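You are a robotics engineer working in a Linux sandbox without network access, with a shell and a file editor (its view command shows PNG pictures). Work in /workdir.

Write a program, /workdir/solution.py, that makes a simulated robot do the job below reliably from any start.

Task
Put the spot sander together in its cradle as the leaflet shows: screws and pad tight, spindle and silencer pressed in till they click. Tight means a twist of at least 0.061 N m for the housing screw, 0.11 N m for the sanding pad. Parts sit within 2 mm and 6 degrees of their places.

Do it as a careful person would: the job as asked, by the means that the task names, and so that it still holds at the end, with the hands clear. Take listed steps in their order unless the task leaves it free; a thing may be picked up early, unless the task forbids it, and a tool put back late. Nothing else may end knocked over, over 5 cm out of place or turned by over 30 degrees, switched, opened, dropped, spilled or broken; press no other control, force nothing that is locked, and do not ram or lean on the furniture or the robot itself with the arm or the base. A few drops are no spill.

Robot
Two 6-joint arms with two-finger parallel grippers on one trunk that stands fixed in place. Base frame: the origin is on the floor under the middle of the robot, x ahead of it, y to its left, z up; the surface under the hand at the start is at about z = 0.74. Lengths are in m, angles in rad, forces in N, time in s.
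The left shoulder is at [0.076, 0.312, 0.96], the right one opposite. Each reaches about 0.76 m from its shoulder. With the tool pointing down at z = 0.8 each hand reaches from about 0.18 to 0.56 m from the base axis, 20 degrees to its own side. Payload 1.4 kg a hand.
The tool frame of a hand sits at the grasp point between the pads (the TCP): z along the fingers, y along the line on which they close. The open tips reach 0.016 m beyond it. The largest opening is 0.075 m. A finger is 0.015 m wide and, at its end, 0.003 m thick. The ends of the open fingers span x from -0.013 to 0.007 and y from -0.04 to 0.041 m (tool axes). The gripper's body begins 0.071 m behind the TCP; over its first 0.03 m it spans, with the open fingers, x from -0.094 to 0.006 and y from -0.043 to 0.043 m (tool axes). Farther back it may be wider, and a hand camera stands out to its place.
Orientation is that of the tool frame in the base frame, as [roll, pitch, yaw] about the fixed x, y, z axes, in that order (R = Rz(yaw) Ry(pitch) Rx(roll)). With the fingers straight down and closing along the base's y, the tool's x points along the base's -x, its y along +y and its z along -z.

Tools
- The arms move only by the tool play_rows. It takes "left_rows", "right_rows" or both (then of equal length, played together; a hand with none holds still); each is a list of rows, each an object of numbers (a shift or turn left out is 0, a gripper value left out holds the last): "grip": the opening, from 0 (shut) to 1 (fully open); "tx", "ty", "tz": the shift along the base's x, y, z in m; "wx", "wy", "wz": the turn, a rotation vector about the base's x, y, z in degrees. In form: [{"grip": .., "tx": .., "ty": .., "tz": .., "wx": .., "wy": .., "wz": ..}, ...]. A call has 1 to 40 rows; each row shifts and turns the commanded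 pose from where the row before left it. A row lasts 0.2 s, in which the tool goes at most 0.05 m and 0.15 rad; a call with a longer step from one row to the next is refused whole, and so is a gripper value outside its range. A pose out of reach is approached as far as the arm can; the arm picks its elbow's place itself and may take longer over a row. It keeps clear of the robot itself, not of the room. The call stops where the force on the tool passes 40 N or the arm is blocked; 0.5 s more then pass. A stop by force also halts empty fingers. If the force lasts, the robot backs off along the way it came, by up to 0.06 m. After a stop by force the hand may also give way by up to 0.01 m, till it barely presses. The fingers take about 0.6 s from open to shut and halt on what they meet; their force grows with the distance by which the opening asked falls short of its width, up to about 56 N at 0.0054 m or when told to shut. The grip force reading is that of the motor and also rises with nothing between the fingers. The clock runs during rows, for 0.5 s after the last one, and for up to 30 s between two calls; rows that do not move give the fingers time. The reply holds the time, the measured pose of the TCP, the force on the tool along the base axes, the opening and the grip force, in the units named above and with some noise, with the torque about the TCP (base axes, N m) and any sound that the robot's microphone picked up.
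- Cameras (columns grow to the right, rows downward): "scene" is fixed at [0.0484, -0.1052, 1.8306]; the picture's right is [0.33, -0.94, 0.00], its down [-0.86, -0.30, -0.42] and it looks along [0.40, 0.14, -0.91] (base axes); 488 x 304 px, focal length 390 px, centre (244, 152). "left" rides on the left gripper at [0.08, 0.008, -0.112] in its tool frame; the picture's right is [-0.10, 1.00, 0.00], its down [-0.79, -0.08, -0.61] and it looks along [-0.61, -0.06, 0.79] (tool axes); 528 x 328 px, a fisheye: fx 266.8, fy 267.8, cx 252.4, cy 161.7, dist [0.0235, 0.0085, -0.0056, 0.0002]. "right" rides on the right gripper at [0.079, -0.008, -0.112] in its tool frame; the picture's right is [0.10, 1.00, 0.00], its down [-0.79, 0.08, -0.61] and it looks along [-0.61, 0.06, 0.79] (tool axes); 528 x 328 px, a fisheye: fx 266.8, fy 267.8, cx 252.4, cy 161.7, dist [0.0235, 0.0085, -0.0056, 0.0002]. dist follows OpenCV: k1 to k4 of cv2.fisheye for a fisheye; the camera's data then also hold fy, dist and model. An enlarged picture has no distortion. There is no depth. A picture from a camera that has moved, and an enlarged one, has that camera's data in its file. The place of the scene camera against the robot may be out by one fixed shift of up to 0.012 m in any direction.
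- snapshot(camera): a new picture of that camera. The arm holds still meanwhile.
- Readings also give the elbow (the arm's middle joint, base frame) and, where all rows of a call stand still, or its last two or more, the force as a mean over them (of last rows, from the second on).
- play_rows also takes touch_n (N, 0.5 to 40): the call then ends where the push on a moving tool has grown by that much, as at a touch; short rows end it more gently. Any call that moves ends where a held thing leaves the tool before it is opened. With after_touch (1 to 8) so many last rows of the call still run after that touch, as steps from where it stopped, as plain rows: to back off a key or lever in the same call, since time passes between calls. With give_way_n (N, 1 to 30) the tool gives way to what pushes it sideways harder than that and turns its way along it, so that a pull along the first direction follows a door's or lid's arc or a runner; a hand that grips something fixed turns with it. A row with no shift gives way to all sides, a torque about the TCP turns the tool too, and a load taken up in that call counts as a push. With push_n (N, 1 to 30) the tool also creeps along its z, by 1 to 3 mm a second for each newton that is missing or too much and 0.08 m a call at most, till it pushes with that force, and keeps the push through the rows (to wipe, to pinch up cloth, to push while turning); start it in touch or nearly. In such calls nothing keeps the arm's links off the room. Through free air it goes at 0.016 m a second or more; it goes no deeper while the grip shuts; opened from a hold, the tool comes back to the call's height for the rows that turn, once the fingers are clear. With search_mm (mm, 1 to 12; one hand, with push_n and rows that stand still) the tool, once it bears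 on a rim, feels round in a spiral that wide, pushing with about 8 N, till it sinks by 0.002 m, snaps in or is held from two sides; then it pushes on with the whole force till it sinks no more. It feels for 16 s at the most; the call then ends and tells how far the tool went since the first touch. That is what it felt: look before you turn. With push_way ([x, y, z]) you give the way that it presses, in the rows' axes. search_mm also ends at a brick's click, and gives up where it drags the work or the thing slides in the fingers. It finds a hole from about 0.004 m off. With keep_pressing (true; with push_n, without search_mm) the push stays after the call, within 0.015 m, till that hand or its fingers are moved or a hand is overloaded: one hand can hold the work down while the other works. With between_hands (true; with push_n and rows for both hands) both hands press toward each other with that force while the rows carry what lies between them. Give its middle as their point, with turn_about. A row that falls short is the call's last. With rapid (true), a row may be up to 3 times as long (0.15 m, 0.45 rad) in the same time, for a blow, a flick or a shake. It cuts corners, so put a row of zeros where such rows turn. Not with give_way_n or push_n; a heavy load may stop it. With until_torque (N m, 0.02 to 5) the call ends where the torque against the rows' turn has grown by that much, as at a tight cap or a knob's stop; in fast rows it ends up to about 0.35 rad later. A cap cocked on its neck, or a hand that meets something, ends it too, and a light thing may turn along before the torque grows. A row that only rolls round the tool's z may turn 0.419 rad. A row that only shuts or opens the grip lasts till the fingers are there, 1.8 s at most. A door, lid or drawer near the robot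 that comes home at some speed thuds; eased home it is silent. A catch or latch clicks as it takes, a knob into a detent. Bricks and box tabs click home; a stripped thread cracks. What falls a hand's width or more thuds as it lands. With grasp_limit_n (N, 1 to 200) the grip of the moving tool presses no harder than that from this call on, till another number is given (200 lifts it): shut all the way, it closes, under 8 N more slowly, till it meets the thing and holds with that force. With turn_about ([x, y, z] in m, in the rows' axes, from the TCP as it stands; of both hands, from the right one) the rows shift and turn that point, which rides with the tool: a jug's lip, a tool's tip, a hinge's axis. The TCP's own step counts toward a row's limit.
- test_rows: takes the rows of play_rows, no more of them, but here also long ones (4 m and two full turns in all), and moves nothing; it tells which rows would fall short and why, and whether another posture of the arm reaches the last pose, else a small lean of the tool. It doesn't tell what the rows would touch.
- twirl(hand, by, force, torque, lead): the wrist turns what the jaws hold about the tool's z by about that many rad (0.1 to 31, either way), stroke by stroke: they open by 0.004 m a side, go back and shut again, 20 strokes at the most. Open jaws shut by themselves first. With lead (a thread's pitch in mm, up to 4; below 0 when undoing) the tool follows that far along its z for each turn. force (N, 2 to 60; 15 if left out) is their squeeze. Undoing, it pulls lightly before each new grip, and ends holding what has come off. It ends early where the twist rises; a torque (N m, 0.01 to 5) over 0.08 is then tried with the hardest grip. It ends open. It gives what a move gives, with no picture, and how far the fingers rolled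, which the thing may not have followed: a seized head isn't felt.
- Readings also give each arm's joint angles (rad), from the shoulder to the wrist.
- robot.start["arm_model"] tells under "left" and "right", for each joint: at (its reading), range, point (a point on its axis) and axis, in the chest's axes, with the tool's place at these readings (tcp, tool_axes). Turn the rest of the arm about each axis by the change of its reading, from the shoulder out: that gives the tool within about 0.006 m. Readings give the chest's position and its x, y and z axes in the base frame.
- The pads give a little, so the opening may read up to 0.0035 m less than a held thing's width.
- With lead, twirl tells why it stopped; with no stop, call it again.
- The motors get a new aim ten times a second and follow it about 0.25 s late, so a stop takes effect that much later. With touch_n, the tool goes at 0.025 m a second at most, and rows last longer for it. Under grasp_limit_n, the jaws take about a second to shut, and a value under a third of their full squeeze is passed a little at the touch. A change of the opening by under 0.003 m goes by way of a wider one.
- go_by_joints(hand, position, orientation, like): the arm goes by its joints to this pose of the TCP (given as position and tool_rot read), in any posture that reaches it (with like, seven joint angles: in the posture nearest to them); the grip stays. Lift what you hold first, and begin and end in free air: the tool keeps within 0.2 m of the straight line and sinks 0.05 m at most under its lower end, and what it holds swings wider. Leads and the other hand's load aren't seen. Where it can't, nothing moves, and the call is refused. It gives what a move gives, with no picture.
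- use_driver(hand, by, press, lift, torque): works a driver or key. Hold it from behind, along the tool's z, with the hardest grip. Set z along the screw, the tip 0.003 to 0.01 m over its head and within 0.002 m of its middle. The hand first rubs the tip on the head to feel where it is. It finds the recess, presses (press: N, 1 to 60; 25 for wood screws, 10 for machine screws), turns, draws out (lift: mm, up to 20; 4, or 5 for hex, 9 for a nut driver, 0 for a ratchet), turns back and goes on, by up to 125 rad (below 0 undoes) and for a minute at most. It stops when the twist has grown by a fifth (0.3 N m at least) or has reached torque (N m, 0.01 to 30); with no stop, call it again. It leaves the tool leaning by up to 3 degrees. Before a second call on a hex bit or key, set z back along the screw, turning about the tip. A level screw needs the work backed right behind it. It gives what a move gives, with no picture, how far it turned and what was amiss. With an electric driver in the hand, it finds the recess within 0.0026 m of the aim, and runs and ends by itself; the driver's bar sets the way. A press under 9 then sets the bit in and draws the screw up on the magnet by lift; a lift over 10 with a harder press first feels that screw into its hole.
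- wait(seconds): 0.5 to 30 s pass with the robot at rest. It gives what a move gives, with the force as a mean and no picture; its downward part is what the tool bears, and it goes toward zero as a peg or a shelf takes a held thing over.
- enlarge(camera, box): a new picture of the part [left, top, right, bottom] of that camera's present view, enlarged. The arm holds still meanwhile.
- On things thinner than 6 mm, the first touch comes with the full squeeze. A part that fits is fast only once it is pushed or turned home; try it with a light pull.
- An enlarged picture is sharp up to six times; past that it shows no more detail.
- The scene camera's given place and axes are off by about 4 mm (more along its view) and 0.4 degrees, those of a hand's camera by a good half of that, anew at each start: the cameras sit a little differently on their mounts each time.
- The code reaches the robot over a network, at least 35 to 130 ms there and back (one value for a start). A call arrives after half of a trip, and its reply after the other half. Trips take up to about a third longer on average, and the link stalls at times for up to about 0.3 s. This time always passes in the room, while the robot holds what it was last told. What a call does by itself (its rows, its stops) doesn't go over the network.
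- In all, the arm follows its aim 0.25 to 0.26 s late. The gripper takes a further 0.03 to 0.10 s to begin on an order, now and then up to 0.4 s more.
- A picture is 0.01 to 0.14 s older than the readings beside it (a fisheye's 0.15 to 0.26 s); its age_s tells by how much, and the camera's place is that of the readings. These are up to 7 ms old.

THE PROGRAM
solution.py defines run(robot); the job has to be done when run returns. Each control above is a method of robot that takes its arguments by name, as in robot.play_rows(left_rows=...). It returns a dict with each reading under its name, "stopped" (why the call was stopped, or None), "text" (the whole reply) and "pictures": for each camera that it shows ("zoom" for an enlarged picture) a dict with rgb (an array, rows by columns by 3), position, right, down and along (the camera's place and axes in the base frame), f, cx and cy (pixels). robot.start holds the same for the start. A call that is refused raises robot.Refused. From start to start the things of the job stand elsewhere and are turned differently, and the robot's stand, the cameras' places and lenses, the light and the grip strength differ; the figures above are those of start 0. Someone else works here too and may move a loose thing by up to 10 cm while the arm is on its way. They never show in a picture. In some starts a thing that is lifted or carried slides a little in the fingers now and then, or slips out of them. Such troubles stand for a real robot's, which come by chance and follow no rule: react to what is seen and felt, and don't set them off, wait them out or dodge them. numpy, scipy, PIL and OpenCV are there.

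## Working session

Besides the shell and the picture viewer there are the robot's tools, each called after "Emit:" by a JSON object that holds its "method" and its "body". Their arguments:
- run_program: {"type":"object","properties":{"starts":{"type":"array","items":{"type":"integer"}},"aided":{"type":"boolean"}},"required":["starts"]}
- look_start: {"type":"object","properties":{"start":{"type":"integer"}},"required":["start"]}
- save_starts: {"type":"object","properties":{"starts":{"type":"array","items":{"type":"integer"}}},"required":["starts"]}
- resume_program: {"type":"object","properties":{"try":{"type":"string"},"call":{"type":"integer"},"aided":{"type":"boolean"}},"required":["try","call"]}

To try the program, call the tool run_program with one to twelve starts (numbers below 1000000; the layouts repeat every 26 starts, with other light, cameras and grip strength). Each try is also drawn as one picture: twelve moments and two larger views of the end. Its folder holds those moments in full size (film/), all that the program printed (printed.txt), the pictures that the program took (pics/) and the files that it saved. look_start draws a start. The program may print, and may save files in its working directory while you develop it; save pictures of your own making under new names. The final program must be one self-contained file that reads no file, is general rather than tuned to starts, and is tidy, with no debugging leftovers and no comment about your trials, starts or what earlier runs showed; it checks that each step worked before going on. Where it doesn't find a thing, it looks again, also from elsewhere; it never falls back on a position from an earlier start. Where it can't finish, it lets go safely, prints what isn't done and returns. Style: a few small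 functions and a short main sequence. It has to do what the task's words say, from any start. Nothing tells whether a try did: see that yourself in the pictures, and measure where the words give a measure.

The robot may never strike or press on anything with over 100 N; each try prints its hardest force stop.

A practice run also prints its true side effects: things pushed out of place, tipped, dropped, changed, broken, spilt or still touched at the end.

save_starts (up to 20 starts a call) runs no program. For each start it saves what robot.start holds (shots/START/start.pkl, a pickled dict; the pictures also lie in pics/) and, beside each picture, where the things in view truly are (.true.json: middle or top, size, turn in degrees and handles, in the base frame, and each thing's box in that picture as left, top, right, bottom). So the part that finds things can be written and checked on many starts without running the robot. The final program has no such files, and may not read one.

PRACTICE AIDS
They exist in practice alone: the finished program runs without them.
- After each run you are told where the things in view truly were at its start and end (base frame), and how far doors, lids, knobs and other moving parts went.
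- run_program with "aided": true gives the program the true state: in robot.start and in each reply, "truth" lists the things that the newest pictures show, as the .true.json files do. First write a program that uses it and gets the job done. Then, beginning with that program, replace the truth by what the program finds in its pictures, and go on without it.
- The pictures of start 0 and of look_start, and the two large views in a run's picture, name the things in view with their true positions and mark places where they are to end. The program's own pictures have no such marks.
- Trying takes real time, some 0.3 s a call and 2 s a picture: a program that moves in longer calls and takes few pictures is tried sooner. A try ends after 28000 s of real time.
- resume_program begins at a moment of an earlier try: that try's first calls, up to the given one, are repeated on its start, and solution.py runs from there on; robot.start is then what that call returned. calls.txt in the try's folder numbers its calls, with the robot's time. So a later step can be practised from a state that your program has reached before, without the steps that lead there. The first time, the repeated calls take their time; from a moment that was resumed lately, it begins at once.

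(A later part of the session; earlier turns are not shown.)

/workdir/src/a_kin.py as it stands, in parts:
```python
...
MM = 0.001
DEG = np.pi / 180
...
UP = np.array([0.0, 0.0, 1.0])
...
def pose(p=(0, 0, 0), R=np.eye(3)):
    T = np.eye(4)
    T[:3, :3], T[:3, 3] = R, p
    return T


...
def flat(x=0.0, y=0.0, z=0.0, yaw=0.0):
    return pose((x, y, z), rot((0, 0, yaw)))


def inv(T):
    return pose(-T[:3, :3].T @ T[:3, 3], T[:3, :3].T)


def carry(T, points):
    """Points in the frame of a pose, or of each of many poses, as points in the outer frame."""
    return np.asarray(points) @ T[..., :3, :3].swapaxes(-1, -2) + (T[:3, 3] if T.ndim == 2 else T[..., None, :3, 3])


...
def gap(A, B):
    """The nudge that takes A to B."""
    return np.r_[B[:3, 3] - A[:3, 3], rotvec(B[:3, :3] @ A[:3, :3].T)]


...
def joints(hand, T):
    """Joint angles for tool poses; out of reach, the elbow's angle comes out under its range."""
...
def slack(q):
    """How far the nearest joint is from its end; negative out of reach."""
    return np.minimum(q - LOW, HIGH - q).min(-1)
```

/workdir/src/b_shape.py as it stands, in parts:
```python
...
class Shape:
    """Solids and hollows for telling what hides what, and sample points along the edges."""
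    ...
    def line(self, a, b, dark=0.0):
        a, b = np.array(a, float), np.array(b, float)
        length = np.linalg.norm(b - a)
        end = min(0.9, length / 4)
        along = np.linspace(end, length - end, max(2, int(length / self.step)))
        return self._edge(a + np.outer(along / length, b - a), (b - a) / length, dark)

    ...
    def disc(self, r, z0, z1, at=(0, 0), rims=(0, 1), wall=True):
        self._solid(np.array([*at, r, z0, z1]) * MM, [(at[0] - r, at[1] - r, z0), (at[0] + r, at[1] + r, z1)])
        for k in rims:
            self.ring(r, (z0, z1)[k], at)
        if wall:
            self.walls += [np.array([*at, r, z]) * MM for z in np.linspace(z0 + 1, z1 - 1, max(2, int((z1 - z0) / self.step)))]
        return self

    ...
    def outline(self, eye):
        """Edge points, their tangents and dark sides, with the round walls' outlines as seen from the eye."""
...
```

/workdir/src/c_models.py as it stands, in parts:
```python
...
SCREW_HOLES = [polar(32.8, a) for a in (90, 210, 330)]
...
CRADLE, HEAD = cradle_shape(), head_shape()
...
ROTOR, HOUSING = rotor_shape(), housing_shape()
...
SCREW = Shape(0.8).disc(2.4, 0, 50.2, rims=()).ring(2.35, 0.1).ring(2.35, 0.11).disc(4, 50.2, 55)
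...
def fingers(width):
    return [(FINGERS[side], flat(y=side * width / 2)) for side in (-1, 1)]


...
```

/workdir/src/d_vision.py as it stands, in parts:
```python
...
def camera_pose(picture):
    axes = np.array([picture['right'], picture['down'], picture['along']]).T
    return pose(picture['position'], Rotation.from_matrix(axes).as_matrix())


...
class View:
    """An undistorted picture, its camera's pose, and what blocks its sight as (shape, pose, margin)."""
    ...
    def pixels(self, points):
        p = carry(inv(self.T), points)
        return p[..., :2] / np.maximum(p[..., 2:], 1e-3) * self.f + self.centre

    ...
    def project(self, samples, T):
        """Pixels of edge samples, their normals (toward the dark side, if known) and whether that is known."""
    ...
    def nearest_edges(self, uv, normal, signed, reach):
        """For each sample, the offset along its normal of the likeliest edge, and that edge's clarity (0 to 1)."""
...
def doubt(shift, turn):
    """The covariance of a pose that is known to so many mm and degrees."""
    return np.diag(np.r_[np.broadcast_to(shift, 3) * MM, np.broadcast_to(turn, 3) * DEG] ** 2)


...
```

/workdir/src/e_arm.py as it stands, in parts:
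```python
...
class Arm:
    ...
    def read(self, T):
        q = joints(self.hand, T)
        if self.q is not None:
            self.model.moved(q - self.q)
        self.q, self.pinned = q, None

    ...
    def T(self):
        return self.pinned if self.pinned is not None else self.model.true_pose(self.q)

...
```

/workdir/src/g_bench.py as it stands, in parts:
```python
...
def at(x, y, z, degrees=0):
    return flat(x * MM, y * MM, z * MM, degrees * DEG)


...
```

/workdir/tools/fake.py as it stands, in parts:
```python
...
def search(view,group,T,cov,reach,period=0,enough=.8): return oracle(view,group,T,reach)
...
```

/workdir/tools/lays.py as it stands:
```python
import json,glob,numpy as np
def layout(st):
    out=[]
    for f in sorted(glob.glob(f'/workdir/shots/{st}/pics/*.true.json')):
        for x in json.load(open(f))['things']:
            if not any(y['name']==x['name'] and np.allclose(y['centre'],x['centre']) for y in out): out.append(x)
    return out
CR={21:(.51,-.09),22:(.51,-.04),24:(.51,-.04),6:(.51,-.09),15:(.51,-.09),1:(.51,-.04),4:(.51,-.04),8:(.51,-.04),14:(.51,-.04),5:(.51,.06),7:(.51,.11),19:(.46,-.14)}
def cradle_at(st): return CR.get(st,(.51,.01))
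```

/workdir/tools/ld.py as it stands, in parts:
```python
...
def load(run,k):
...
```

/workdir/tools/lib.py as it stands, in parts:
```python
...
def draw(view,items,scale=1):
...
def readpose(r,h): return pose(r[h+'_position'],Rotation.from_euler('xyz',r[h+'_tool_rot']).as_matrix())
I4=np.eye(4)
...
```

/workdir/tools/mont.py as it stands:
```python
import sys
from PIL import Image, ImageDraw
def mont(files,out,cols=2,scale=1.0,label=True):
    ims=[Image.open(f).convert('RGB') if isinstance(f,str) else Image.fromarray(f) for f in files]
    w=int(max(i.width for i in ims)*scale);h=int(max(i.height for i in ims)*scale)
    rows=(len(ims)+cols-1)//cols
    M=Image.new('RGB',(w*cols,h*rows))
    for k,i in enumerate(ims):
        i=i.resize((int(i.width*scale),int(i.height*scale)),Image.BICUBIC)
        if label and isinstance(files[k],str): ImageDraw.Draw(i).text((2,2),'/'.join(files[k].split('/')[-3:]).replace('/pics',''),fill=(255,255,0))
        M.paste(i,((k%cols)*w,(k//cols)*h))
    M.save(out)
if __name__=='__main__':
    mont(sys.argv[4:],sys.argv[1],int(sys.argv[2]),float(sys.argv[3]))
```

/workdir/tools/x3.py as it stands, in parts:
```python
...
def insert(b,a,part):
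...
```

```bash
cd /workdir; sed -n 1,148p src/c_models.py | sed -n 92,148p; cat tools/dev.py; cat tools/x9.py; cat tools/x11.py; cat tools/mk.sh; cat tools/final.py
```

```text
SILENCER = Shape(1).disc(5, 0, 9.1, rims=(0,)).disc(8.05, 9.1, 13.1).disc(7, 13.1, 28, rims=(1,))
PAD = Shape(2).disc(4, 0, 14.5, rims=()).disc(31, 14.5, 26.9)


# ---------------------------------------------------------------- the hand, in the tool frame

FINGER_SECTIONS = np.array([(16, 5.6, -4.5, 2.2), (3, 6.9, -14.6, 4.6), (-12, 7.6, -26, 7), (-25, 8.2, -37, 11.5),
                            (-45, 9.2, -58, 19), (-60, 10, -94, 23)])


def finger_shape(side):
    """A finger with its pad at y = 0. A section is its z, the x of its two edges and its thickness."""
    s = Shape(1)
    corners = np.array([[(x, y * side, z) for x in (front, back) for y in (0, thick)] for z, front, back, thick in FINGER_SECTIONS])
    for a, b in zip(corners, corners[1:]):
        s.hull(np.vstack([a, b]))
    outer = np.array([(6.3, 3.18, 14.8), (6.9, 4.88, 3), (7.3, 6.05, -5), (7.6, 6.92, -12), (8.2, 11.45, -25)])
    inner = np.array([(5.6, 0.53, 16), (-4.5, 0.16, 16), (-23, 0.16, -8), (-36, 0.96, -25)])
    for points, dark in ((outer * (1, side, 1), -side), (inner * (1, side, 1), side)):
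            s.line(a, b, (0, dark, 0))
    for _ in range(3):
        s.line((5.6, 0.3 * side, 16), (5.6, 1.3 * side, 16), -UP)
    return s


FINGERS = {side: finger_shape(side) for side in (-1, 1)}
PALM = Shape().box((112, 100), -78, -56, (-40, 0), edges='').disc(32, -200, -78, (-44, 0), rims=(), wall=False)
CAMERA = Shape().box((110, 40), -136, -102, (48, 0), edges='')
LINK = Shape().disc(55, -50, 50)


def fingers(width):
    return [(FINGERS[side], flat(y=side * width / 2)) for side in (-1, 1)]


def finger_balls():
    """Balls (x, y, z, radius) that fill the finger on the +y side."""
    balls = []
    for z in (15, 13, 10.5, 8, 5, 2, -1, -4, -8, -12, -17, -22, -28, -35, -43, -52):
        front, back, thick = (np.interp(-z, -FINGER_SECTIONS[:, 0], FINGER_SECTIONS[:, k]) for k in (1, 2, 3))
        r = min(thick / 2, 5)
        for y in {r, thick - r}:
            balls += [(x, y, z, r) for x in np.linspace(front - r, back + r, int((front - back) / max(2.2, 1.3 * r)) + 1)]
    return np.array(balls) * MM


FINGER_BALLS = finger_balls()
TIP_CORNERS = np.array([(-4.5, 0, 16), (5.6, 0, 16)]) * MM
PALM_BALLS = np.array([(x, y, -68, 12) for x in range(0, -91, -15) for y in range(-48, 49, 16)]
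                      + [(x, 0, -122, 10) for x in range(-5, 76, 10)] + [(85, y, -118, 16) for y in (-8, 8)]
                      + [(-44, 0, z, 40) for z in (-110, -140, -170, -200)]) * MM


def hand_balls(width):
    finger = FINGER_BALLS + [0, width / 2, 0, 0]
    return np.vstack([finger, finger * [1, -1, 1, 1], PALM_BALLS])


# ---- development only
import pickle,time,os,base64,zlib,traceback
np.set_printoptions(precision=2,suppress=True,linewidth=200)
DATA=[];I4=np.eye(4);VERBOSE=False
LOG=open('log.txt','w');T0=time.time()
class Rec:
    n=0;truth={};last=None;t=0
    def __init__(s,r): s.r=r;s.start=r.start;s.Refused=r.Refused;s.see(r.start)
    def see(s,r):
        if r.get('truth'): Rec.truth=r['truth']
        Rec.t=r.get('time_s',Rec.t)
    def __getattr__(s,k):
        f=getattr(s.r,k)
        def g(**kw):
            if time.time()-T0>LIMIT: raise TimeoutError('watchdog')
            r=f(**kw);Rec.n+=1;s.see(r);Rec.last=r
            t=r.get('text','')
            odd=[l for l in t.split('\n') if l and not l.startswith(('stops so far','time_s','left_','right_','left joints allow','right joints allow','chest','truth','{','['))]
            if k not in('enlarge','snapshot') and odd: log('  !',' | '.join(odd)[:420])
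            return r
        return g
def log(*a): LOG.write(f'{Rec.n} '+' '.join(str(round(float(x),2)) if isinstance(x,(float,np.floating)) else str(x) for x in a)+'\n');LOG.flush()
def fmt(d): return '['+' '.join('%.1f'%x for x in np.r_[d[:3]/MM,d[3:]/DEG])+']'
def fp(T): return fmt(gap(I4,T))
def draw(view,items,name):
    im=view.rgb.copy()
    for group,T in items:
        s=view.edges(group,T)
        if len(s)<1: continue
        uv,n,sg=view.project(s,T);o,c=view.nearest_edges(uv,n,sg,2)
        for p,oo in zip(uv,o): cv2.circle(im,(int(p[0]*16),int(p[1]*16)),12,(0,255,0) if abs(oo)<1 else (255,0,255),-1,cv2.LINE_AA,4)
    cv2.putText(im,f'{Rec.n} {name}',(3,14),0,.5,(255,255,0),1)
    cv2.imwrite(f'o{Rec.n:04d}_{name}.jpg',im[...,::-1],[1,88])
_search=search
def search(view,group,T,*a,**k):
    f=_search(view,group,T,*a,**k)
    if getattr(view,'quiet',0): return f
    name=next((n for n,v in globals().items() if v is group[0][0]),'fingers')
    draw(view,[(group,f.T)],name)
    if f.match<.6 or VERBOSE: log('   see',name,f.match,f.count,fmt(gap(T,f.T)))
    return f
def origin(robot):
    if not robot.start.get('truth'): return None
    o=max((x['centre'] for x in robot.start['truth'] if x['name']=='housing screw'),key=lambda c:c[1])
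    return np.array([o[0]+.025,o[1]+.2,.74])
def truths(b,*names):
    if getattr(b,'C',None) is None: return
    for x in Rec.truth:
        p=(np.array(x['centre'])-b.C)*1e3
        if np.hypot(*p[:2])<80 and any(n.split()[-1] in x['name'] for n in names): log('   TRUE',x['name'],p.round(),x['yaw'],x['tilt'])
TRUE_NAMES={'bronze plate':'bronze end plate','rotor':'slotted rotor','cylinder':'motor cylinder','grey plate':'grey end plate','housing':'motor housing','first bearing':'ball bearing','second bearing':'ball bearing','spindle':'sander spindle'}
def errors(b,tr):
    o=[]
    for p in b.parts:
        if p.name in TRUE_NAMES and p.T is not None:
            c=carry(p.T,p.shape.middle);xs=[x for x in tr if x['name']==TRUE_NAMES[p.name]]
            if not xs: o.append(f'{p.name[:5]} notruth');continue
            x=min(xs,key=lambda x:np.linalg.norm((x['centre']-b.C-c)[:2]));d=(x['centre']-b.C-c)*1e3
            a=wrap((x['yaw']+(0 if p is b.rotor else 90))*DEG-yaw_of(p.T),p.period)/DEG if p.period else wrap((x['yaw']-90)*DEG-np.arctan2(p.T[1,2],p.T[0,2]))/DEG if p is b.spindle else 0
            o.append(f'{p.name[:5]} {d[0]:.0f},{d[1]:.0f},{a:.0f}')
    for r,t in zip(b.racks,((60,240),(-25,-300),(80,-290))):
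        if r.T is not None: d=t-r.T[:2,3]*1e3;o.append(f'{r.name[:4]}R {d[0]:.0f},{d[1]:.0f},{yaw_of(r.T)/DEG:.0f}')
    log('ERRORS',' | '.join(o))
def save(b,name,k):
    th=b.fixtures+b.parts;ix=lambda t:next(i for i,x in enumerate(th) if x is t);rk=lambda r:r and (ix(r.thing),r.pose)
    st=dict(C=b.C,n=Rec.n,k=k,busy=b.arms.index(b.busy),arms=[{**{k:v for k,v in a.__dict__.items() if k not in('robot','model','held')},'model':a.model.__dict__,'held':ix(a.held) if a.held else None} for a in b.arms],things=[dict(place=p.place,sits=p.sits,pose=p.seat.pose if p in b.parts else None,rack=rk(p.rack)) for p in th])
    pickle.dump(st,open(f's_{Rec.n:04d}_{k:02d}_{name}.pkl','wb'));log('== saved',k,name,'real',round(time.time()-T0),'sim',Rec.t)
def restore(robot):
    st=pickle.loads(zlib.decompress(base64.b64decode(STATE)));init=Arm.__init__
    def bare(s,robot,hand,base): s.robot=robot;s.hand=hand;s.model=Calibration(hand,base)
    Arm.__init__=bare;b=Bench(robot);Arm.__init__=init;b.C=st['C'];Rec.n=st['n'];th=b.fixtures+b.parts;b.busy=b.arms[st['busy']]
    for a,d in zip(b.arms,st['arms']):
        a.model.__dict__.update(d.pop('model'));a.__dict__.update(d)
        if a.held is not None: a.held=th[a.held]
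    for p,d in zip(th,st['things']):
        p.place,p.sits,p.rack=d['place'],d['sits'],d['rack'] and Rack(th[d['rack'][0]],d['rack'][1])
        if d['pose'] is not None: p.seat=p.seat._replace(pose=d['pose'])
    return b,st['k']+1
STATE=None;LAST=99;LIMIT=4500
def before(b,k): pass
def skip(st,k): return False
GO_ON=True
def trace(): return ' | '.join(l.strip() for l in traceback.format_exc().split('\n') if l.startswith('  File') or l[:1].strip())[-420:]
def job(robot):
    if STATE: b,first=restore(robot)
    else: b,first=Bench(robot),0;b.C=origin(robot)
    steps=steps_of(b)
    for k in range(first,min(len(steps),LAST+1)):
        if skip(start_no(robot),k): continue
        try:
            log('=====',k,steps[k][0]);before(b,k);steps[k][1]()
            if k==0 and b.C is not None: errors(b,robot.start['truth'])
            if k: truths(b,steps[k][0])
            save(b,steps[k][0].split()[-1],k)
        except TimeoutError: raise
        except Exception as t:
            log('FAILED',k,t,'' if isinstance(t,Trouble) else trace());print('failed:',k,t)
            if k<5 or k in (10,12,19,21) or not GO_ON: break
            clear_hands(b)
    clear_hands(b)
_from_above=from_above
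def from_above(*a,**k):
    v=_from_above(*a,**k);cv2.imwrite(f'top{Rec.n:04d}.png',v.rgb[...,::-1]);DATA.append(('top',Rec.n,v.T.copy(),v.f,v.centre,a[1]));v.quiet=True
    return v
def lean_of(T): return np.arcsin(-T[2,0])/DEG
def head_of(T): return np.arctan2(-T[0,1],T[1,1])/DEG
def start_no(robot): return int(os.getcwd().split('start')[-1].split('_')[0])
def guarded(f):
    def run(robot):
        robot=Rec(robot)
        try: f(robot)
        except Exception: log(trace())
        log('END real',round(time.time()-T0),'cpu',round(time.process_time()),'sim',Rec.t);pickle.dump(DATA,open('data.pkl','wb'))
    return run
_correct=Calibration.correct
def correct(s,q,camera,seen,known,cov):
    DATA.append(('learn',s.hand,Rec.n,q.copy(),s.lash.copy(),camera.copy(),seen.T,seen.cov,seen.match,known.copy(),cov,s.x.copy()))
    return _correct(s,q,camera,seen,known,cov)
Calibration.correct=correct
run=guarded(job)
TRIES=5;LIMIT=6000
def before(b,k):
    global TRIES,VERBOSE
    if k>=21: TRIES=3;VERBOSE=True
TRIES=4;LIMIT=1100;LAST=5;VERBOSE=False
def skip(start,k): return 0<k<5 and start not in (22,25)
_steps=steps_of
def steps_of(b):
    s=_steps(b);n=start_no(None)
    part=b.grey if n==21 else b.spindle
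    def step():
        fetch(b,part);set_down(b,b.busy);return True
    s[5]=('trying '+part.name,lambda:persist(b,part,step))
    return s
#!/bin/bash
cd /workdir; cat src/[a-y]_*.py tools/dev.py "$@" > solution.py; python3 -c "compile(open('solution.py').read(),'s','exec')"
import glob,re,ast,collections
s=''.join(open(f).read() for f in sorted(glob.glob('/workdir/src/*.py')))
s=''.join(l for l in s.splitlines(True) if not re.match(r'\s*(if .*: )?(log|truths)\(',l))
s=re.sub(r'\n{4,}','\n\n\n',s)
open('/workdir/solution.py','w').write(s)
t=ast.parse(s)
used=collections.Counter([n.id for n in ast.walk(t) if isinstance(n,ast.Name) and isinstance(n.ctx,ast.Load)]+[n.attr for n in ast.walk(t) if isinstance(n,ast.Attribute) and isinstance(n.ctx,ast.Load)])
import builtins
top=set()
for n in ast.walk(t):
    if isinstance(n,(ast.FunctionDef,ast.ClassDef)):
        top.add(n.name)
        if not used[n.name] and not n.name.startswith('__'): print('unused def',n.name)
    if isinstance(n,ast.Name) and isinstance(n.ctx,ast.Store): top.add(n.id)
    if isinstance(n,ast.arg): top.add(n.arg)
    if isinstance(n,ast.ExceptHandler): top.add(n.name)
    if isinstance(n,(ast.Import,ast.ImportFrom)):
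        for a in n.names:
            top.add(a.asname or a.name)
            if not used[a.asname or a.name]: print('unused import',a.name)
    if isinstance(n,ast.Attribute) and isinstance(n.ctx,ast.Store) and not used[n.attr]: print('unused attr',n.attr)
print('undefined',{n.id for n in ast.walk(t) if isinstance(n,ast.Name) and n.id not in top and not hasattr(builtins,n.id)})
for n in t.body:
    if isinstance(n,ast.Assign):
        for x in ast.walk(n.targets[0]):
            if isinstance(x,ast.Name) and not used[x.id]: print('unused const',x.id)
for f in ast.walk(t):
    if isinstance(f,ast.FunctionDef):
        ld={n.id for n in ast.walk(f) if isinstance(n,ast.Name) and isinstance(n.ctx,ast.Load)}
        st={n.id for n in ast.walk(f) if isinstance(n,ast.Name) and isinstance(n.ctx,ast.Store)}|{a.arg for a in f.args.args}
        if st-ld-{'_','self'}: print('unused local',f.name,st-ld-{'_','self'})
print(len(s.splitlines()),'lines, longest',max(map(len,s.splitlines())))
names=collections.Counter([n.name for n in t.body if isinstance(n,(ast.FunctionDef,ast.ClassDef))]+[x.id for n in t.body if isinstance(n,ast.Assign) for x in ast.walk(n.targets[0]) if isinstance(x,ast.Name)])
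print('DUPLICATES',[k for k,v in names.items() if v>1])
F={n.name:n.args for n in t.body if isinstance(n,ast.FunctionDef)}
for n in ast.walk(t):
    if isinstance(n,ast.Call) and isinstance(n.func,ast.Name) and n.func.id in F and not any(isinstance(a,ast.Starred) for a in n.args):
        a=F[n.func.id];k=len(n.args)+len(n.keywords)
        if (len(n.args)>len(a.args) and not a.vararg) or k<len(a.args)-len(a.defaults): print('ARITY',n.func.id,n.lineno)
```

```bash
cd /workdir/runs/029_start54/pics; python3 /workdir/tools/mont.py /workdir/v/a.png 10 0.3 $(ls *zoom.png | sed -n 22,81p)
```

```text
(no output)
```

View /workdir/v/a.png

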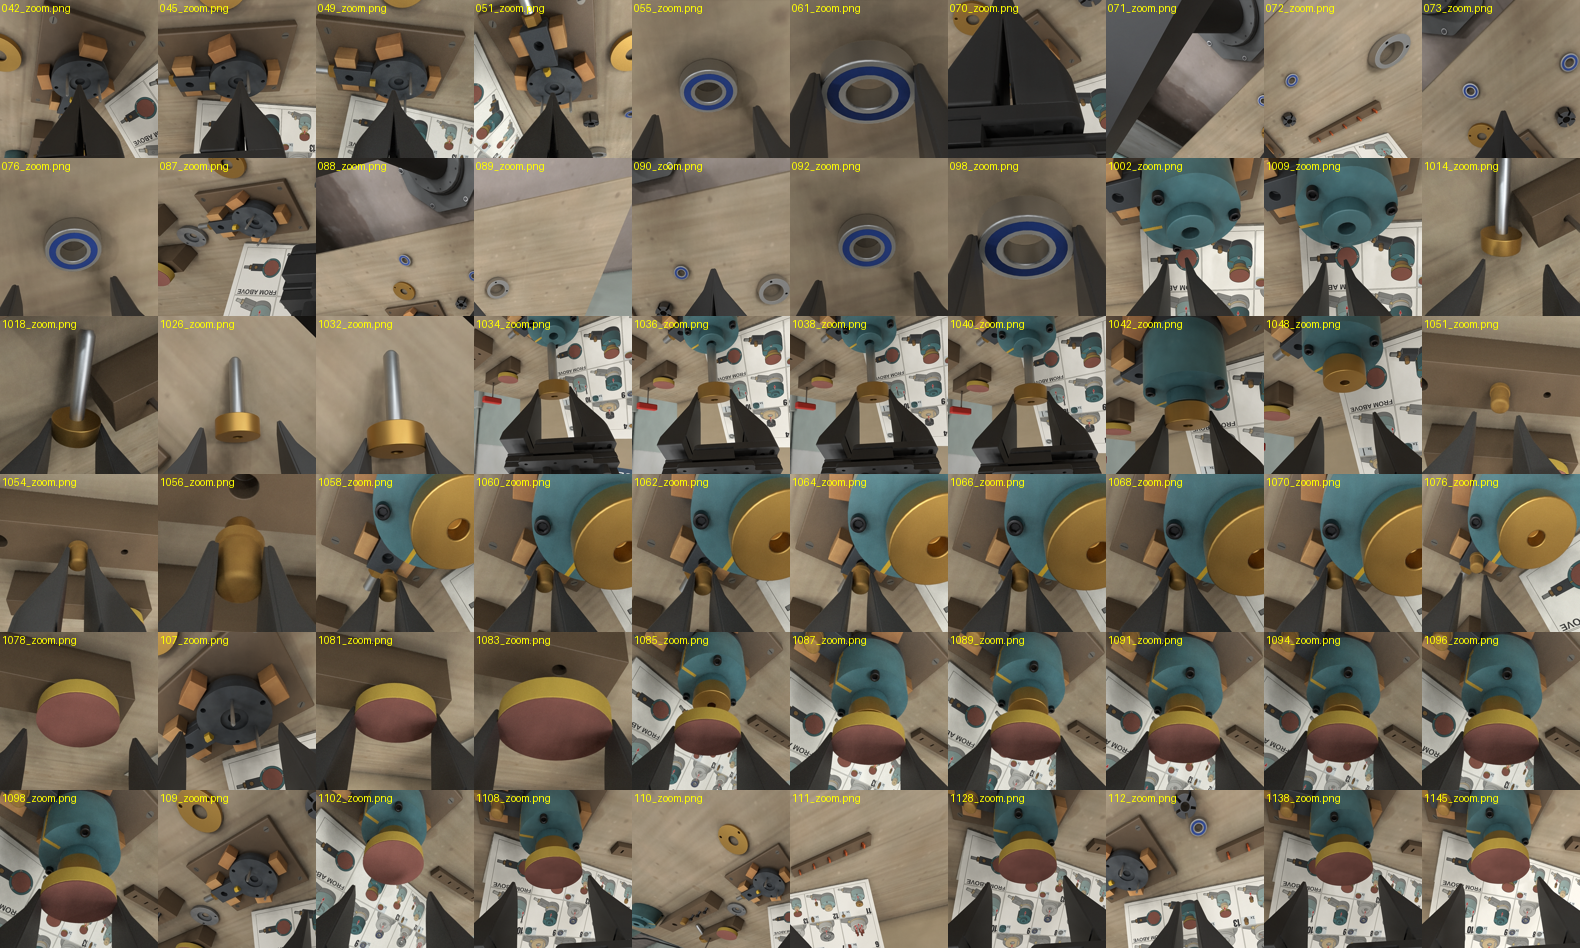

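```bash
cd /workdir; cat tools/sim.py | head -30; cat tools/lib.py | head -30; sed -n 1,139p src/b_shape.py; grep -n "def housing_shape" -A14 src/c_models.py
```

```text
exec(open('/workdir/tools/lib.py').read())
from lays import *
class Fake:
    def __init__(s,st): s.start=pickle.load(open(f'/workdir/shots/{st}/start.pkl','rb'))
def fake_bench(st):
    C=np.array([*cradle_at(st),.74]);b=Bench(Fake(st));b.centre_on(C-AHEAD);k=0
    for r,t in zip(b.racks,((60,240),(-25,-300),(80,-290))): r.place=at(*t,0)
    find_leaflet(b)
    nm={'bronze end plate':b.bronze,'slotted rotor':b.rotor,'motor cylinder':b.cylinder,'grey end plate':b.grey,'motor housing':b.housing}
    for x in layout(st):
        p=np.array(x['centre'])-C
        if x['name'] in nm: nm[x['name']].place=flat(p[0],p[1],0,(x['yaw']+(0 if 'rotor' in x['name'] else 90))*DEG)
        if x['name']=='ball bearing': b.bearings[k].place=flat(p[0],p[1]);k+=1
        if x['name']=='sander spindle': b.spindle.place=flat(*p,(x['yaw']-90)*DEG)@pose(R=rot((0,76.2*DEG,0)))@flat(0,0,-.038)
    return b
VERBOSE=False
def fp(T): return fmt(gap(I4,T))
def log(*a): print(*a)
def lean_of(T): return np.arcsin(-T[2,0])/DEG
def head_of(T): return np.arctan2(-T[0,1],T[1,1])/DEG
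import sys,pickle,glob,time,json
sys.path[:0]=['/workdir/tools']
from mont import mont
for f in sorted(glob.glob('/workdir/src/[a-y]_*.py')): exec(compile(open(f).read(),f,'exec'))
np.set_printoptions(precision=2,suppress=True,linewidth=200)
def draw(view,items,scale=1):
    im=cv2.resize(view.rgb,None,fx=scale,fy=scale,interpolation=cv2.INTER_CUBIC)
    for group,T in items:
        s=view.edges(group,T)
        if len(s)<1: continue
        uv,n,sg=view.project(s,T);o,c=view.nearest_edges(uv,n,sg,2)
        for p,oo in zip((uv+.5)*scale-.5,o):
            cv2.circle(im,(int(p[0]*16),int(p[1]*16)),14,(0,255,0) if abs(oo)<1 else (255,0,255),-1,cv2.LINE_AA,4)
    return im
def readpose(r,h): return pose(r[h+'_position'],Rotation.from_euler('xyz',r[h+'_tool_rot']).as_matrix())
I4=np.eye(4)
def fmt(d): return '['+' '.join('%.2f'%x for x in np.r_[d[:3]/MM,d[3:]/DEG])+']'
def bundle(make,par,items,iters=6,reach=(6,4,3,3,2,2),free=None):
    """items: list of [view,T]; make(par)->group; refine par and T's"""
    names=[k for k in par if free is None or k in free]
    for it in range(iters):
        g=make(par);gs=[make({**par,k:par[k]+1e-3}) for k in names]
        H=np.eye(len(names))*.05;b=np.zeros(len(names))
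        for item in items:
            v,T=item
            T=item[1]=fit([v],g,T,doubt(20,10),(reach[it],2,2)).T
            def allpts(g):
                out=[]
                for sh,at in g:
                    P,D,dk=sh.outline(carry(inv(T@at),v.T[:3,3]));out.append(np.stack([carry(at,P),D@at[:3,:3].T,dk@at[:3,:3].T],1))


# ---------------------------------------------------------------- shapes (built in mm, kept in m)

def polar(r, degrees):
    return r * np.cos(degrees * DEG), r * np.sin(degrees * DEG)


class Shape:
    """Solids and hollows for telling what hides what, and sample points along the edges."""

    def __init__(self, step=1.5):
        self.step, self.solids, self.tops, self.hollows, self.walls = step, [], [], [], []
        self.points, self.tangents, self.dark = np.zeros((0, 3)), np.zeros((0, 3)), np.zeros((0, 3))
        self.low, self.high = np.full(3, np.inf), np.full(3, -np.inf)

    def _solid(self, solid, corners):
        self.solids.append(solid)
        self.tops.append(np.max(corners, 0)[2] * MM)
        self.low, self.high = np.min([self.low, *np.multiply(corners, MM)], 0), np.max([self.high, *np.multiply(corners, MM)], 0)

    @property
    def middle(self):
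        return (self.low + self.high) / 2

    @property
    def radius(self):
        return np.hypot((self.high - self.low)[:2].max(), (self.high - self.low)[2]) / 2

    def _edge(self, points, tangents, dark=0.0):
        self.points = np.vstack([self.points, points * MM])
        self.tangents = np.vstack([self.tangents, np.broadcast_to(tangents, points.shape)])
        self.dark = np.vstack([self.dark, np.broadcast_to(dark, points.shape)])
        return self

    def line(self, a, b, dark=0.0):
        a, b = np.array(a, float), np.array(b, float)
        length = np.linalg.norm(b - a)
        end = min(0.9, length / 4)
        along = np.linspace(end, length - end, max(2, int(length / self.step)))
        return self._edge(a + np.outer(along / length, b - a), (b - a) / length, dark)

    def ring(self, r, z, at=(0, 0), dark=0, gaps=None):
        """A circle; dark is 1 where its inside is the darker side, -1 where its outside is."""
        a = np.linspace(0, 2 * np.pi, max(14, int(2 * np.pi * r / self.step)), endpoint=False)
        if gaps is not None:
            a = a[np.abs(wrap(a, gaps[0])) * r > gaps[1]]
        out = np.c_[np.cos(a), np.sin(a), 0 * a]
        return self._edge(out * r + [*at, z], np.cross(UP, out), -dark * out)

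    def disc(self, r, z0, z1, at=(0, 0), rims=(0, 1), wall=True):
        self._solid(np.array([*at, r, z0, z1]) * MM, [(at[0] - r, at[1] - r, z0), (at[0] + r, at[1] + r, z1)])
        for k in rims:
            self.ring(r, (z0, z1)[k], at)
        if wall:
            self.walls += [np.array([*at, r, z]) * MM for z in np.linspace(z0 + 1, z1 - 1, max(2, int((z1 - z0) / self.step)))]
        return self

    def bore(self, r, z0, z1, at=(0, 0), rims=(1,), dark=0):
        self.hollows.append(np.array([*at, r, z0, z1 + 2]) * MM)
        for k in rims:
            self.ring(r, (z0, z1)[k], at, dark * k)
        return self

    def box(self, size, z0, z1, at=(0, 0), turn=0, edges='tsb', hollow=False):
        R = rot((0, 0, turn * DEG))
        c = np.array([[-1, -1, 0], [1, -1, 0], [1, 1, 0], [-1, 1, 0]]) * [size[0] / 2, size[1] / 2, 0] @ R.T + [*at, 0]
        normals = np.vstack([R.T, -R.T])
        half = np.array([size[0], size[1], z1 - z0 + 4 * hollow]) / 2
        planes = np.c_[normals, (normals @ [*at, (z0 + z1) / 2] + np.r_[half, half]) * MM]
        if hollow:
            self.hollows.append(planes)
        else:
            self._solid(planes, np.vstack([c + z0 * UP, c + z1 * UP]))
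        for a, b in zip(c, np.roll(c, 1, 0)):
            for kind, p, q in (('t', a + z1 * UP, b + z1 * UP), ('s', a + z0 * UP, a + z1 * UP), ('b', a + z0 * UP, b + z0 * UP)):
                if kind in edges:
                    self.line(p, q)
        return self

    def hull(self, corners):
        planes = np.unique(ConvexHull(np.array(corners, float) * MM).equations.round(7), axis=0)
        self._solid(planes * [1, 1, 1, -1], corners)
        return self

    def outline(self, eye):
        """Edge points, their tangents and dark sides, with the round walls' outlines as seen from the eye."""
        P, D = [self.points], [self.tangents]
        if self.walls:
            w = np.array(self.walls)
            to_eye = eye[:2] - w[:, :2]
            facing = np.arctan2(to_eye[:, 1], to_eye[:, 0])
            spread = np.arccos(np.minimum(w[:, 2] / np.linalg.norm(to_eye, axis=1), 1))
            for a in (facing + spread, facing - spread):
                P.append(np.c_[w[:, 0] + w[:, 2] * np.cos(a), w[:, 1] + w[:, 2] * np.sin(a), w[:, 3]])
                D.append(np.tile(UP, (len(w), 1)))
        P = np.vstack(P)
        return P, np.vstack(D), np.vstack([self.dark, np.zeros((len(P) - len(self.dark), 3))])

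    def distance(self, points, floor):
        """About how far each point lies outside those solids that stand higher than the floor."""
        found = np.full(points.shape[:-1], np.inf)
        for s in (s for s, top in zip(self.solids, self.tops) if top > floor):
            if s.ndim == 1:
                d = np.stack([np.hypot(points[..., 0] - s[0], points[..., 1] - s[1]) - s[2], s[3] - points[..., 2], points[..., 2] - s[4]], -1)
            else:
                d = points @ s[:, :3].T - s[:, 3]
            found = np.minimum(found, np.linalg.norm(np.maximum(d, 0), axis=-1) + np.minimum(d.max(-1), 0))
        return found

    def hides(self, points, eye, grow):
        """Which of the points the shape, grown by that much, hides from the eye."""
        rays = eye - points
        hidden = np.zeros(len(points), bool)
        hollows = [passage(h, points, rays, max(-grow, 0) + 1e-5) for h in self.hollows]
        for solid in self.solids:
            a, b = passage(solid, points, rays, grow)
            a = np.maximum(a, 0)
            if (a < b).any():
                for _ in range(2):
                    for enter, leave in hollows:
                        a = np.where((enter <= a) & (a < leave), leave, a)
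                hidden |= a < np.minimum(b, 1)
        return hidden


def passage(solid, points, rays, grow):
    """Where rays enter and leave an upright cylinder (x, y, r, z0, z1) or a body bounded by planes."""
    a, b = np.full(len(points), -np.inf), np.full(len(points), np.inf)
    if solid.ndim == 1:
        p, d = points[:, :2] - solid[:2], rays[:, :2]
        dd, pd = (d * d).sum(1) + 1e-18, (p * d).sum(1)
        root = np.sqrt(np.maximum(pd ** 2 - dd * ((p * p).sum(1) - (solid[2] + grow) ** 2), 0))
        a, b = (-pd - root) / dd, (-pd + root) / dd
        solid = np.array([[0, 0, 1, solid[4]], [0, 0, -1, -solid[3]]])
    speed = rays @ solid[:, :3].T + 1e-15
    t = (solid[:, 3] + grow - points @ solid[:, :3].T) / speed
    return (np.maximum(a, np.where(speed < 0, t, -np.inf).max(1)),
            np.minimum(b, np.where(speed > 0, t, np.inf).min(1)))
58:def housing_shape():
59-    s = Shape(2).disc(38, 0, 44).disc(18, 44, 55.6).bore(6.63, 0, 55.6, dark=1).bore(28.3, -1, 40, rims=())
60-    for at in SCREW_HOLES:
61-        s.bore(2.44, 0, 44, at, dark=1)
62-    for side in (-1, 1):
63-        s.line((1.6 * side, -19, 44.1), (1.6 * side, -37.5, 44.1), (side, 0, 0))
64-    return s
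65-
66-
67-def rack_shapes():
68-    vanes = Shape(2).box((24, 170), 0, 13.85, edges='ts')
69-    for y in VANE_PLACES:
70-        vanes.box((8.2, 3.6), 7, 14, (0, y), edges='t', hollow=True)
71-    screws = Shape(2.5).box((40, 240), 0, 45, edges='ts').bore(6.4, 0, 45, (0, -65), dark=1).bore(5.5, 36, 45, (0, -2), dark=1)
72-    for y in SCREW_PLACES:
```

```bash
cd /workdir; cat > tools/an30.py <<'E'
exec(open('/workdir/tools/lib.py').read())
import os
SHANK = Shape(0.8).disc(2.4, -30, 40, rims=())
def shank_profile(view,T):
    samples=np.stack(SHANK.outline(carry(inv(T),view.T[:3,3])),1)
    uv,n,sg=view.project(samples,T)
    offset,clarity=view.nearest_edges(uv,n,sg,3)
    hits=(np.exp(-0.5*(offset/1.5)**2)*np.minimum(2*clarity,1)).reshape(2,-1)
    return samples[:len(hits[0]),0,2][::-1],hits[:,::-1]
def view_of(f):
    j=json.load(open(f[:-3]+'json'));j['rgb']=cv2.imread(f)[...,::-1].copy();return View(j)
def mount_of(hand):
    s=pickle.load(open('/workdir/shots/0/start.pkl','rb'));return inv(readpose(s,hand))@camera_pose(s['pictures'][hand])
M={h:mount_of(h) for h in('left','right')}
def held(view):
    best=None
    for h in M:
        f=search(view,fingers(0.0068),view.T@inv(M[h]),doubt(4,0.5),0.008,enough=.7)
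        if best is None or f.match>best.match: best=f
    if best.match<.45: return None
    p=carry(best.T,np.array([3,0,16])*MM);T=flat(*(p-0.0496*UP));c=best.T[:3,1]
    cov=doubt(1.5,.4);cov[3:,3:]+=(4*DEG)**2*np.outer(c,c)
    view.blockers=[(s,best.T@a,1.2*MM) for s,a in fingers(.0068)]
    return search(view,[(SCREW,I4)],T,cov,0.004,enough=.7)
if __name__=='__main__':
    ims=[]
    for f in sys.argv[1:]:
        v=view_of(f);r=held(v)
        if r is None or r.match<.5: continue
        z,h=shank_profile(v,r.T);s=np.cumsum(h.min(0)-.3);k=s.argmax()
        print(f.split('/')[-3][4:],f.split('/')[-1][:4],'m %.2f'%r.match,'end %.1f'%(z[k]/MM),''.join(str(int(x*9.99)) for x in h.min(0)))
        im=draw(v,[([(SCREW,I4)],r.T)]);p=v.pixels(carry(r.T,z[k]*UP));cv2.line(im,(int(p[0]-15),int(p[1])),(int(p[0]+15),int(p[1])),(255,255,0),1);ims.append(im[60:,132:396])
    mont(ims,'/workdir/v/a.png',10,.6)
E
cd runs/029_start73/pics; time python3 /workdir/tools/an30.py $(for n in 478 480 482 484 490 494 496 498 503 507 511 534 536 538 540 546 548 550 553 565 567 569 571 573 575 577; do echo $PWD/${n}_zoom.png; done)
```

```text
start73 478_ m 0.87 end -1.3 999999999999999999999999999888888888888888888888778720000003000100000000000000400009970
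start73 480_ m 0.85 end -2.1 999999999999999999999999999999999999999887788888888972000000000000004010000000111100000
start73 482_ m 0.79 end -2.9 999999999999999999999988888888788888877776345555567773000431004340040000000000000210000
start73 484_ m 0.79 end -2.9 999999999999999999999999877888877777888777776666677873100112200000000000000000000000000
start73 490_ m 0.77 end -3.7 999999999999999999999888888888888777777777776666667773504011000000000000000000000000000
start73 494_ m 0.73 end -2.9 999999999999999999999888888888877887777764454666667763000000000000000000000000000023000
start73 496_ m 0.72 end -13.2 778888889998888887777776665545565555666667778988888888888877643155322000011200000000000
start73 498_ m 0.66 end -11.6 777778888888888877776666555444454555566567777888888877777766665431110550000001000000000
start73 503_ m 0.62 end -24.3 888888899988777776555444333222245555577767777777776666666655554444444444433333177011350
start73 507_ m 0.63 end 9.0 567778889999999999999878777566654443333221111111140000000322111133710040000503040024444
start73 511_ m 0.75 end 11.3 999999999998998887767899999999523333222111111001000000044340000001210103204789888988660
start73 534_ m 0.85 end -2.1 899999999999999999998888888888777777777666666665556851000000000000000000000000000201201
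start73 536_ m 0.86 end -3.7 999999169489999999999999999999999998889999999999999998410000000000000002100340000000000
start73 538_ m 0.82 end 1.8 999999999999999999999999999999999999999999999973100000652000000000000000000000000000440
start73 540_ m 0.81 end -12.4 099999999999999999999988888888888888888888877788888974100513576665200100300000000004330
start73 546_ m 0.85 end -2.1 764889999999999999988888888888889998888888888888889972000024332103220000000000000000000
start73 548_ m 0.84 end -2.1 999999999999999999999999999999999999999999850036788641000030000000000000000000030002221
start73 550_ m 0.66 end -2.9 888888888988888777777777777777666655555566777777757834100000000000000021000030000000030
start73 565_ m 0.84 end -2.1 999989999999998999999999888888888888888777777777777830000000000000000000000000000000000
start73 567_ m 0.95 end -2.1 999999999999999999999999999999999999999999999999999962000000000000001000011000000000000
start73 569_ m 0.87 end -3.7 999999999999999999999999999999999999999999873898894597403001000113122210455554022110123
start73 571_ m 0.93 end -6.1 999999999999999999999999999999999999999999999999999978888620000000000000000340001111011
start73 573_ m 0.87 end -2.9 999999999999999999999999999999999999999999899853347864000000000032100043300000110033245
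start73 575_ m 0.88 end -2.1 999999999999999999999999999999999999999998898876568981000000220023000012201100322000000
start73 577_ m 0.51 end -4.5 010400003320033401222876320662442478777789999887523156542100004310000000000000000000000
real	0m3.266s
user	0m3.080s
sys	0m0.168s
```

View /workdir/v/a.png

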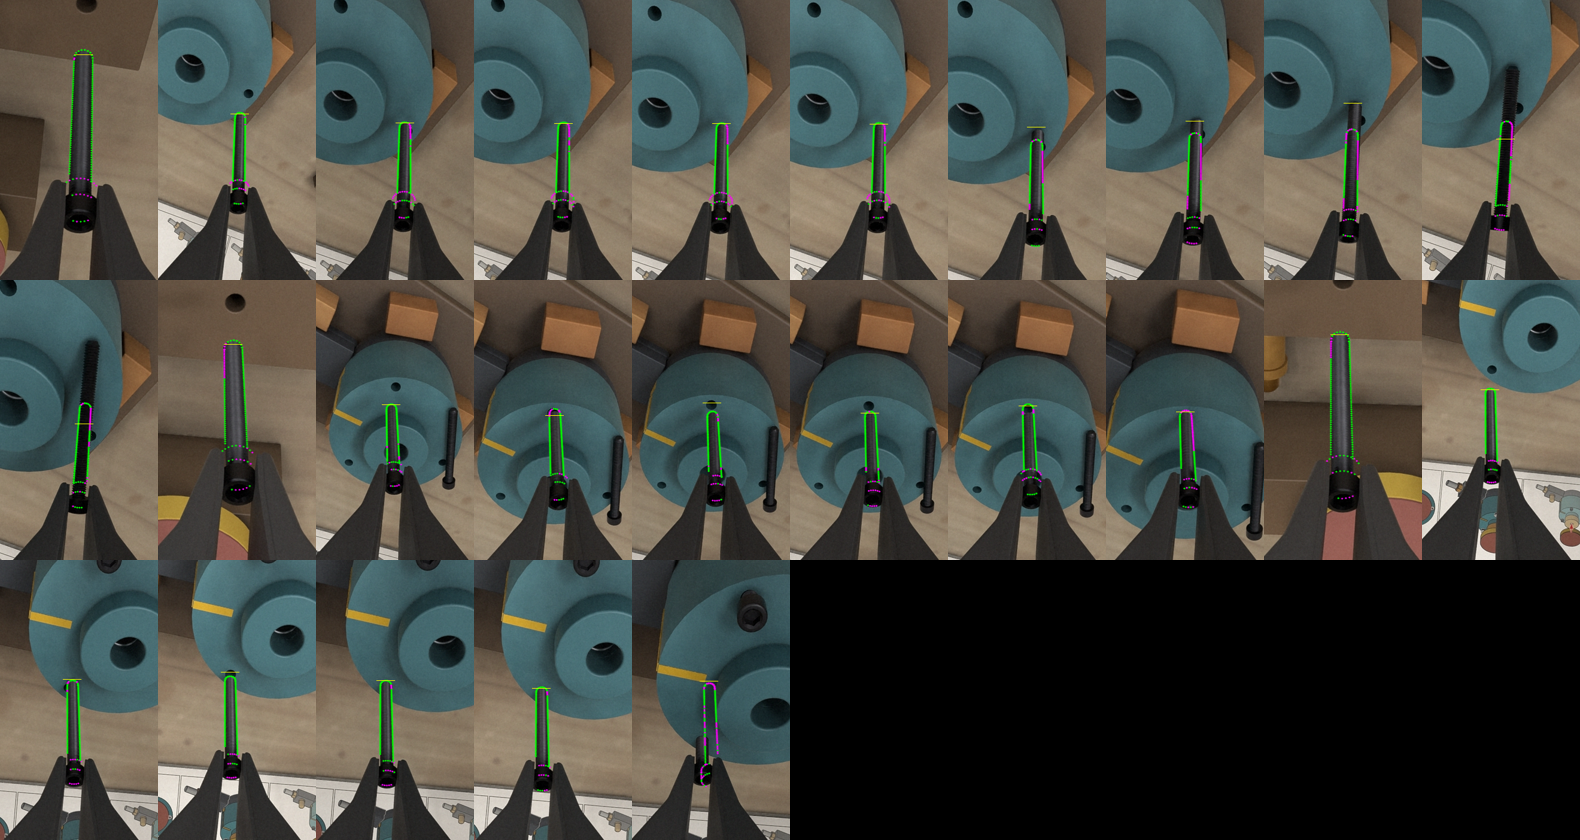

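```bash
cd /workdir; cat > tools/an31.py <<'E'
src=open('/workdir/tools/an30.py').read().split("if __name__")[0];exec(src)
G=[(CRADLE,I4),(HEAD,I4),(HOUSING,at(0,0,38))]
run=sys.argv[1];C=np.array([float(x) for x in sys.argv[2].split(',')]+[.74])
off=None;ims=[]
for n in sys.argv[3:]:
    f=f'/workdir/runs/{run}/pics/{int(n):03d}_zoom.png';v=view_of(f);T0=v.T.copy()
    best=None
    ft=None
    for h in M:
        x=search(v,fingers(0.0068),v.T@inv(M[h]),doubt(4,0.5),0.008,enough=.7)
        if ft is None or x.match>ft.match: ft=x;hand=h
    r=held(v);bl=v.blockers;v.blockers=bl+[(SCREW,r.T,1.5*MM)]
    s=search(v,G,flat(*C) if off is None else off,doubt(20,5),0.035 if off is None else .01,enough=.7);off=s.T
    # refit the screw with the true vertical
    v.blockers=bl;p=carry(ft.T,np.array([3,0,16])*MM);T=pose(p-0.0496*s.T[:3,2],s.T[:3,:3]);c=ft.T[:3,1]
    cov=doubt(1.5,.4);cov[3:,3:]+=(4*DEG)**2*np.outer(c,c)
    r=search(v,[(SCREW,I4)],T,cov,0.004,enough=.7)
    rel=inv(s.T)@r.T;tip=rel[:3,3]/MM;hole=min(SCREW_HOLES,key=lambda h:np.hypot(*(tip[:2]-h)))
    q=joints(hand,T0@inv(M[hand]))
    print(n,hand,'m %.2f %.2f %.2f'%(ft.match,s.match,r.match),'tip-hole',np.r_[tip[:2]-hole,tip[2]-82],'tilt',gap(I4,rel)[3:5]/DEG,'tool',carry(inv(s.T),carry(ft.T,np.array([3,0,16])*MM))/MM-[*hole,82],'q',q.round(3),'slack %.2f'%slack(q))
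    ims.append(draw(v,[(G,s.T),([(SCREW,I4)],r.T)]))
mont(ims,'/workdir/v/a.png',4,.7)
E
python3 -c "
import sys;sys.path.insert(0,'/workdir/tools')
from lays import *
print(cradle_at(21))" ; python3 tools/an31.py 029_start73 0.51,0.01 480 482 484 486 488 490 492 494 496 498 503 536 538 540 546 548
```

```text
(0.51, -0.09)
480 right m 0.90 0.14 0.76 tip-hole [-26.49 -87.92   5.56] tilt [ 0.98 -3.07] tool [-26.84 -87.03  54.73] q [ 0.48  1.13  0.35  1.45  0.02 -0.01] slack -0.17
482 right m 0.89 0.16 0.69 tip-hole [ 25.27 -98.87 -11.11] tilt [ 0.57 -2.54] tool [ 26.83 -96.79  39.22] q [ 0.48  1.12  0.42  1.4   0.02 -0.01] slack -0.10
484 right m 0.90 0.13 0.54 tip-hole [ 27.89 -95.27  -7.9 ] tilt [ 0.51 -3.5 ] tool [ 26.37 -94.23  41.09] q [ 0.48  1.15  0.38  1.43  0.03 -0.01] slack -0.15
486 right m 0.89 0.15 0.39 tip-hole [-22.86 -87.91  -7.91] tilt [ 0.93 -2.97] tool [-25.49 -87.21  40.66] q [ 0.48  1.15  0.36  1.44  0.03 -0.01] slack -0.16
488 right m 0.89 0.14 0.50 tip-hole [-25.4  -90.98  -9.77] tilt [ 0.03 -2.6 ] tool [-26.4  -89.63  39.56] q [ 0.48  1.14  0.39  1.42  0.03 -0.01] slack -0.13
490 right m 0.89 0.14 0.77 tip-hole [-26.64 -94.75 -14.05] tilt [ 0.94 -2.48] tool [-26.75 -94.31  34.67] q [ 0.48  1.13  0.42  1.41  0.03 -0.01] slack -0.10
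492 right m 0.89 0.14 0.36 tip-hole [ 26.13 -86.1  -10.76] tilt [-0.1  -0.71] tool [ 27.15 -83.08  39.76] q [ 0.48  1.15  0.37  1.43  0.03 -0.01] slack -0.15
494 right m 0.89 0.14 0.43 tip-hole [-28.33 -83.62  -5.53] tilt [-0.49 -0.02] tool [-31.33 -82.31  42.42] q [ 0.48  1.15  0.38  1.43  0.03 -0.01] slack -0.14
496 right m 0.88 0.15 0.41 tip-hole [-26.83 -83.92 -12.49] tilt [-1.16  2.11] tool [-27.87 -80.91  36.8 ] q [ 0.48  1.16  0.39  1.4   0.03 -0.01] slack -0.13
498 right m 0.88 0.17 0.43 tip-hole [-24.9  -73.44 -19.69] tilt [-0.95  1.77] tool [-25.98 -71.59  29.52] q [ 0.48  1.09  0.54  1.29  0.03 -0.01] slack 0.02
503 right m 0.88 0.15 0.35 tip-hole [-13.86 -73.88 -20.47] tilt [-0.75  1.8 ] tool [-12.72 -71.48  29.71] q [ 0.48  1.08  0.56  1.25  0.02 -0.01] slack 0.04
536 right m 0.89 0.18 0.28 tip-hole [   5.45 -101.67   12.76] tilt [-0.7   2.79] tool [  0.6  -99.56  59.83] q [0.41 0.86 0.89 1.25 0.04 0.  ] slack 0.29
538 right m 0.84 0.18 0.36 tip-hole [   3.57 -102.33    6.25] tilt [-0.92  4.7 ] tool [  1.21 -98.97  54.62] q [0.41 0.85 0.97 1.18 0.04 0.01] slack 0.35
540 right m 0.83 0.18 0.43 tip-hole [ -7.84 -98.05  16.26] tilt [-0.41  1.96] tool [ -8.27 -94.04  65.53] q [0.41 0.84 0.96 1.19 0.05 0.01] slack 0.34
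546 right m 0.83 0.18 0.30 tip-hole [-21.23 -92.01   8.73] tilt [-0.41  2.59] tool [-20.17 -87.37  58.31] q [0.41 0.83 0.98 1.18 0.05 0.  ] slack 0.36
548 right m 0.83 0.21 0.23 tip-hole [-21.96 -76.69   4.81] tilt [-0.23  1.63] tool [-23.31 -78.02  53.95] q [0.41 0.84 0.96 1.19 0.05 0.01] slack 0.35
```

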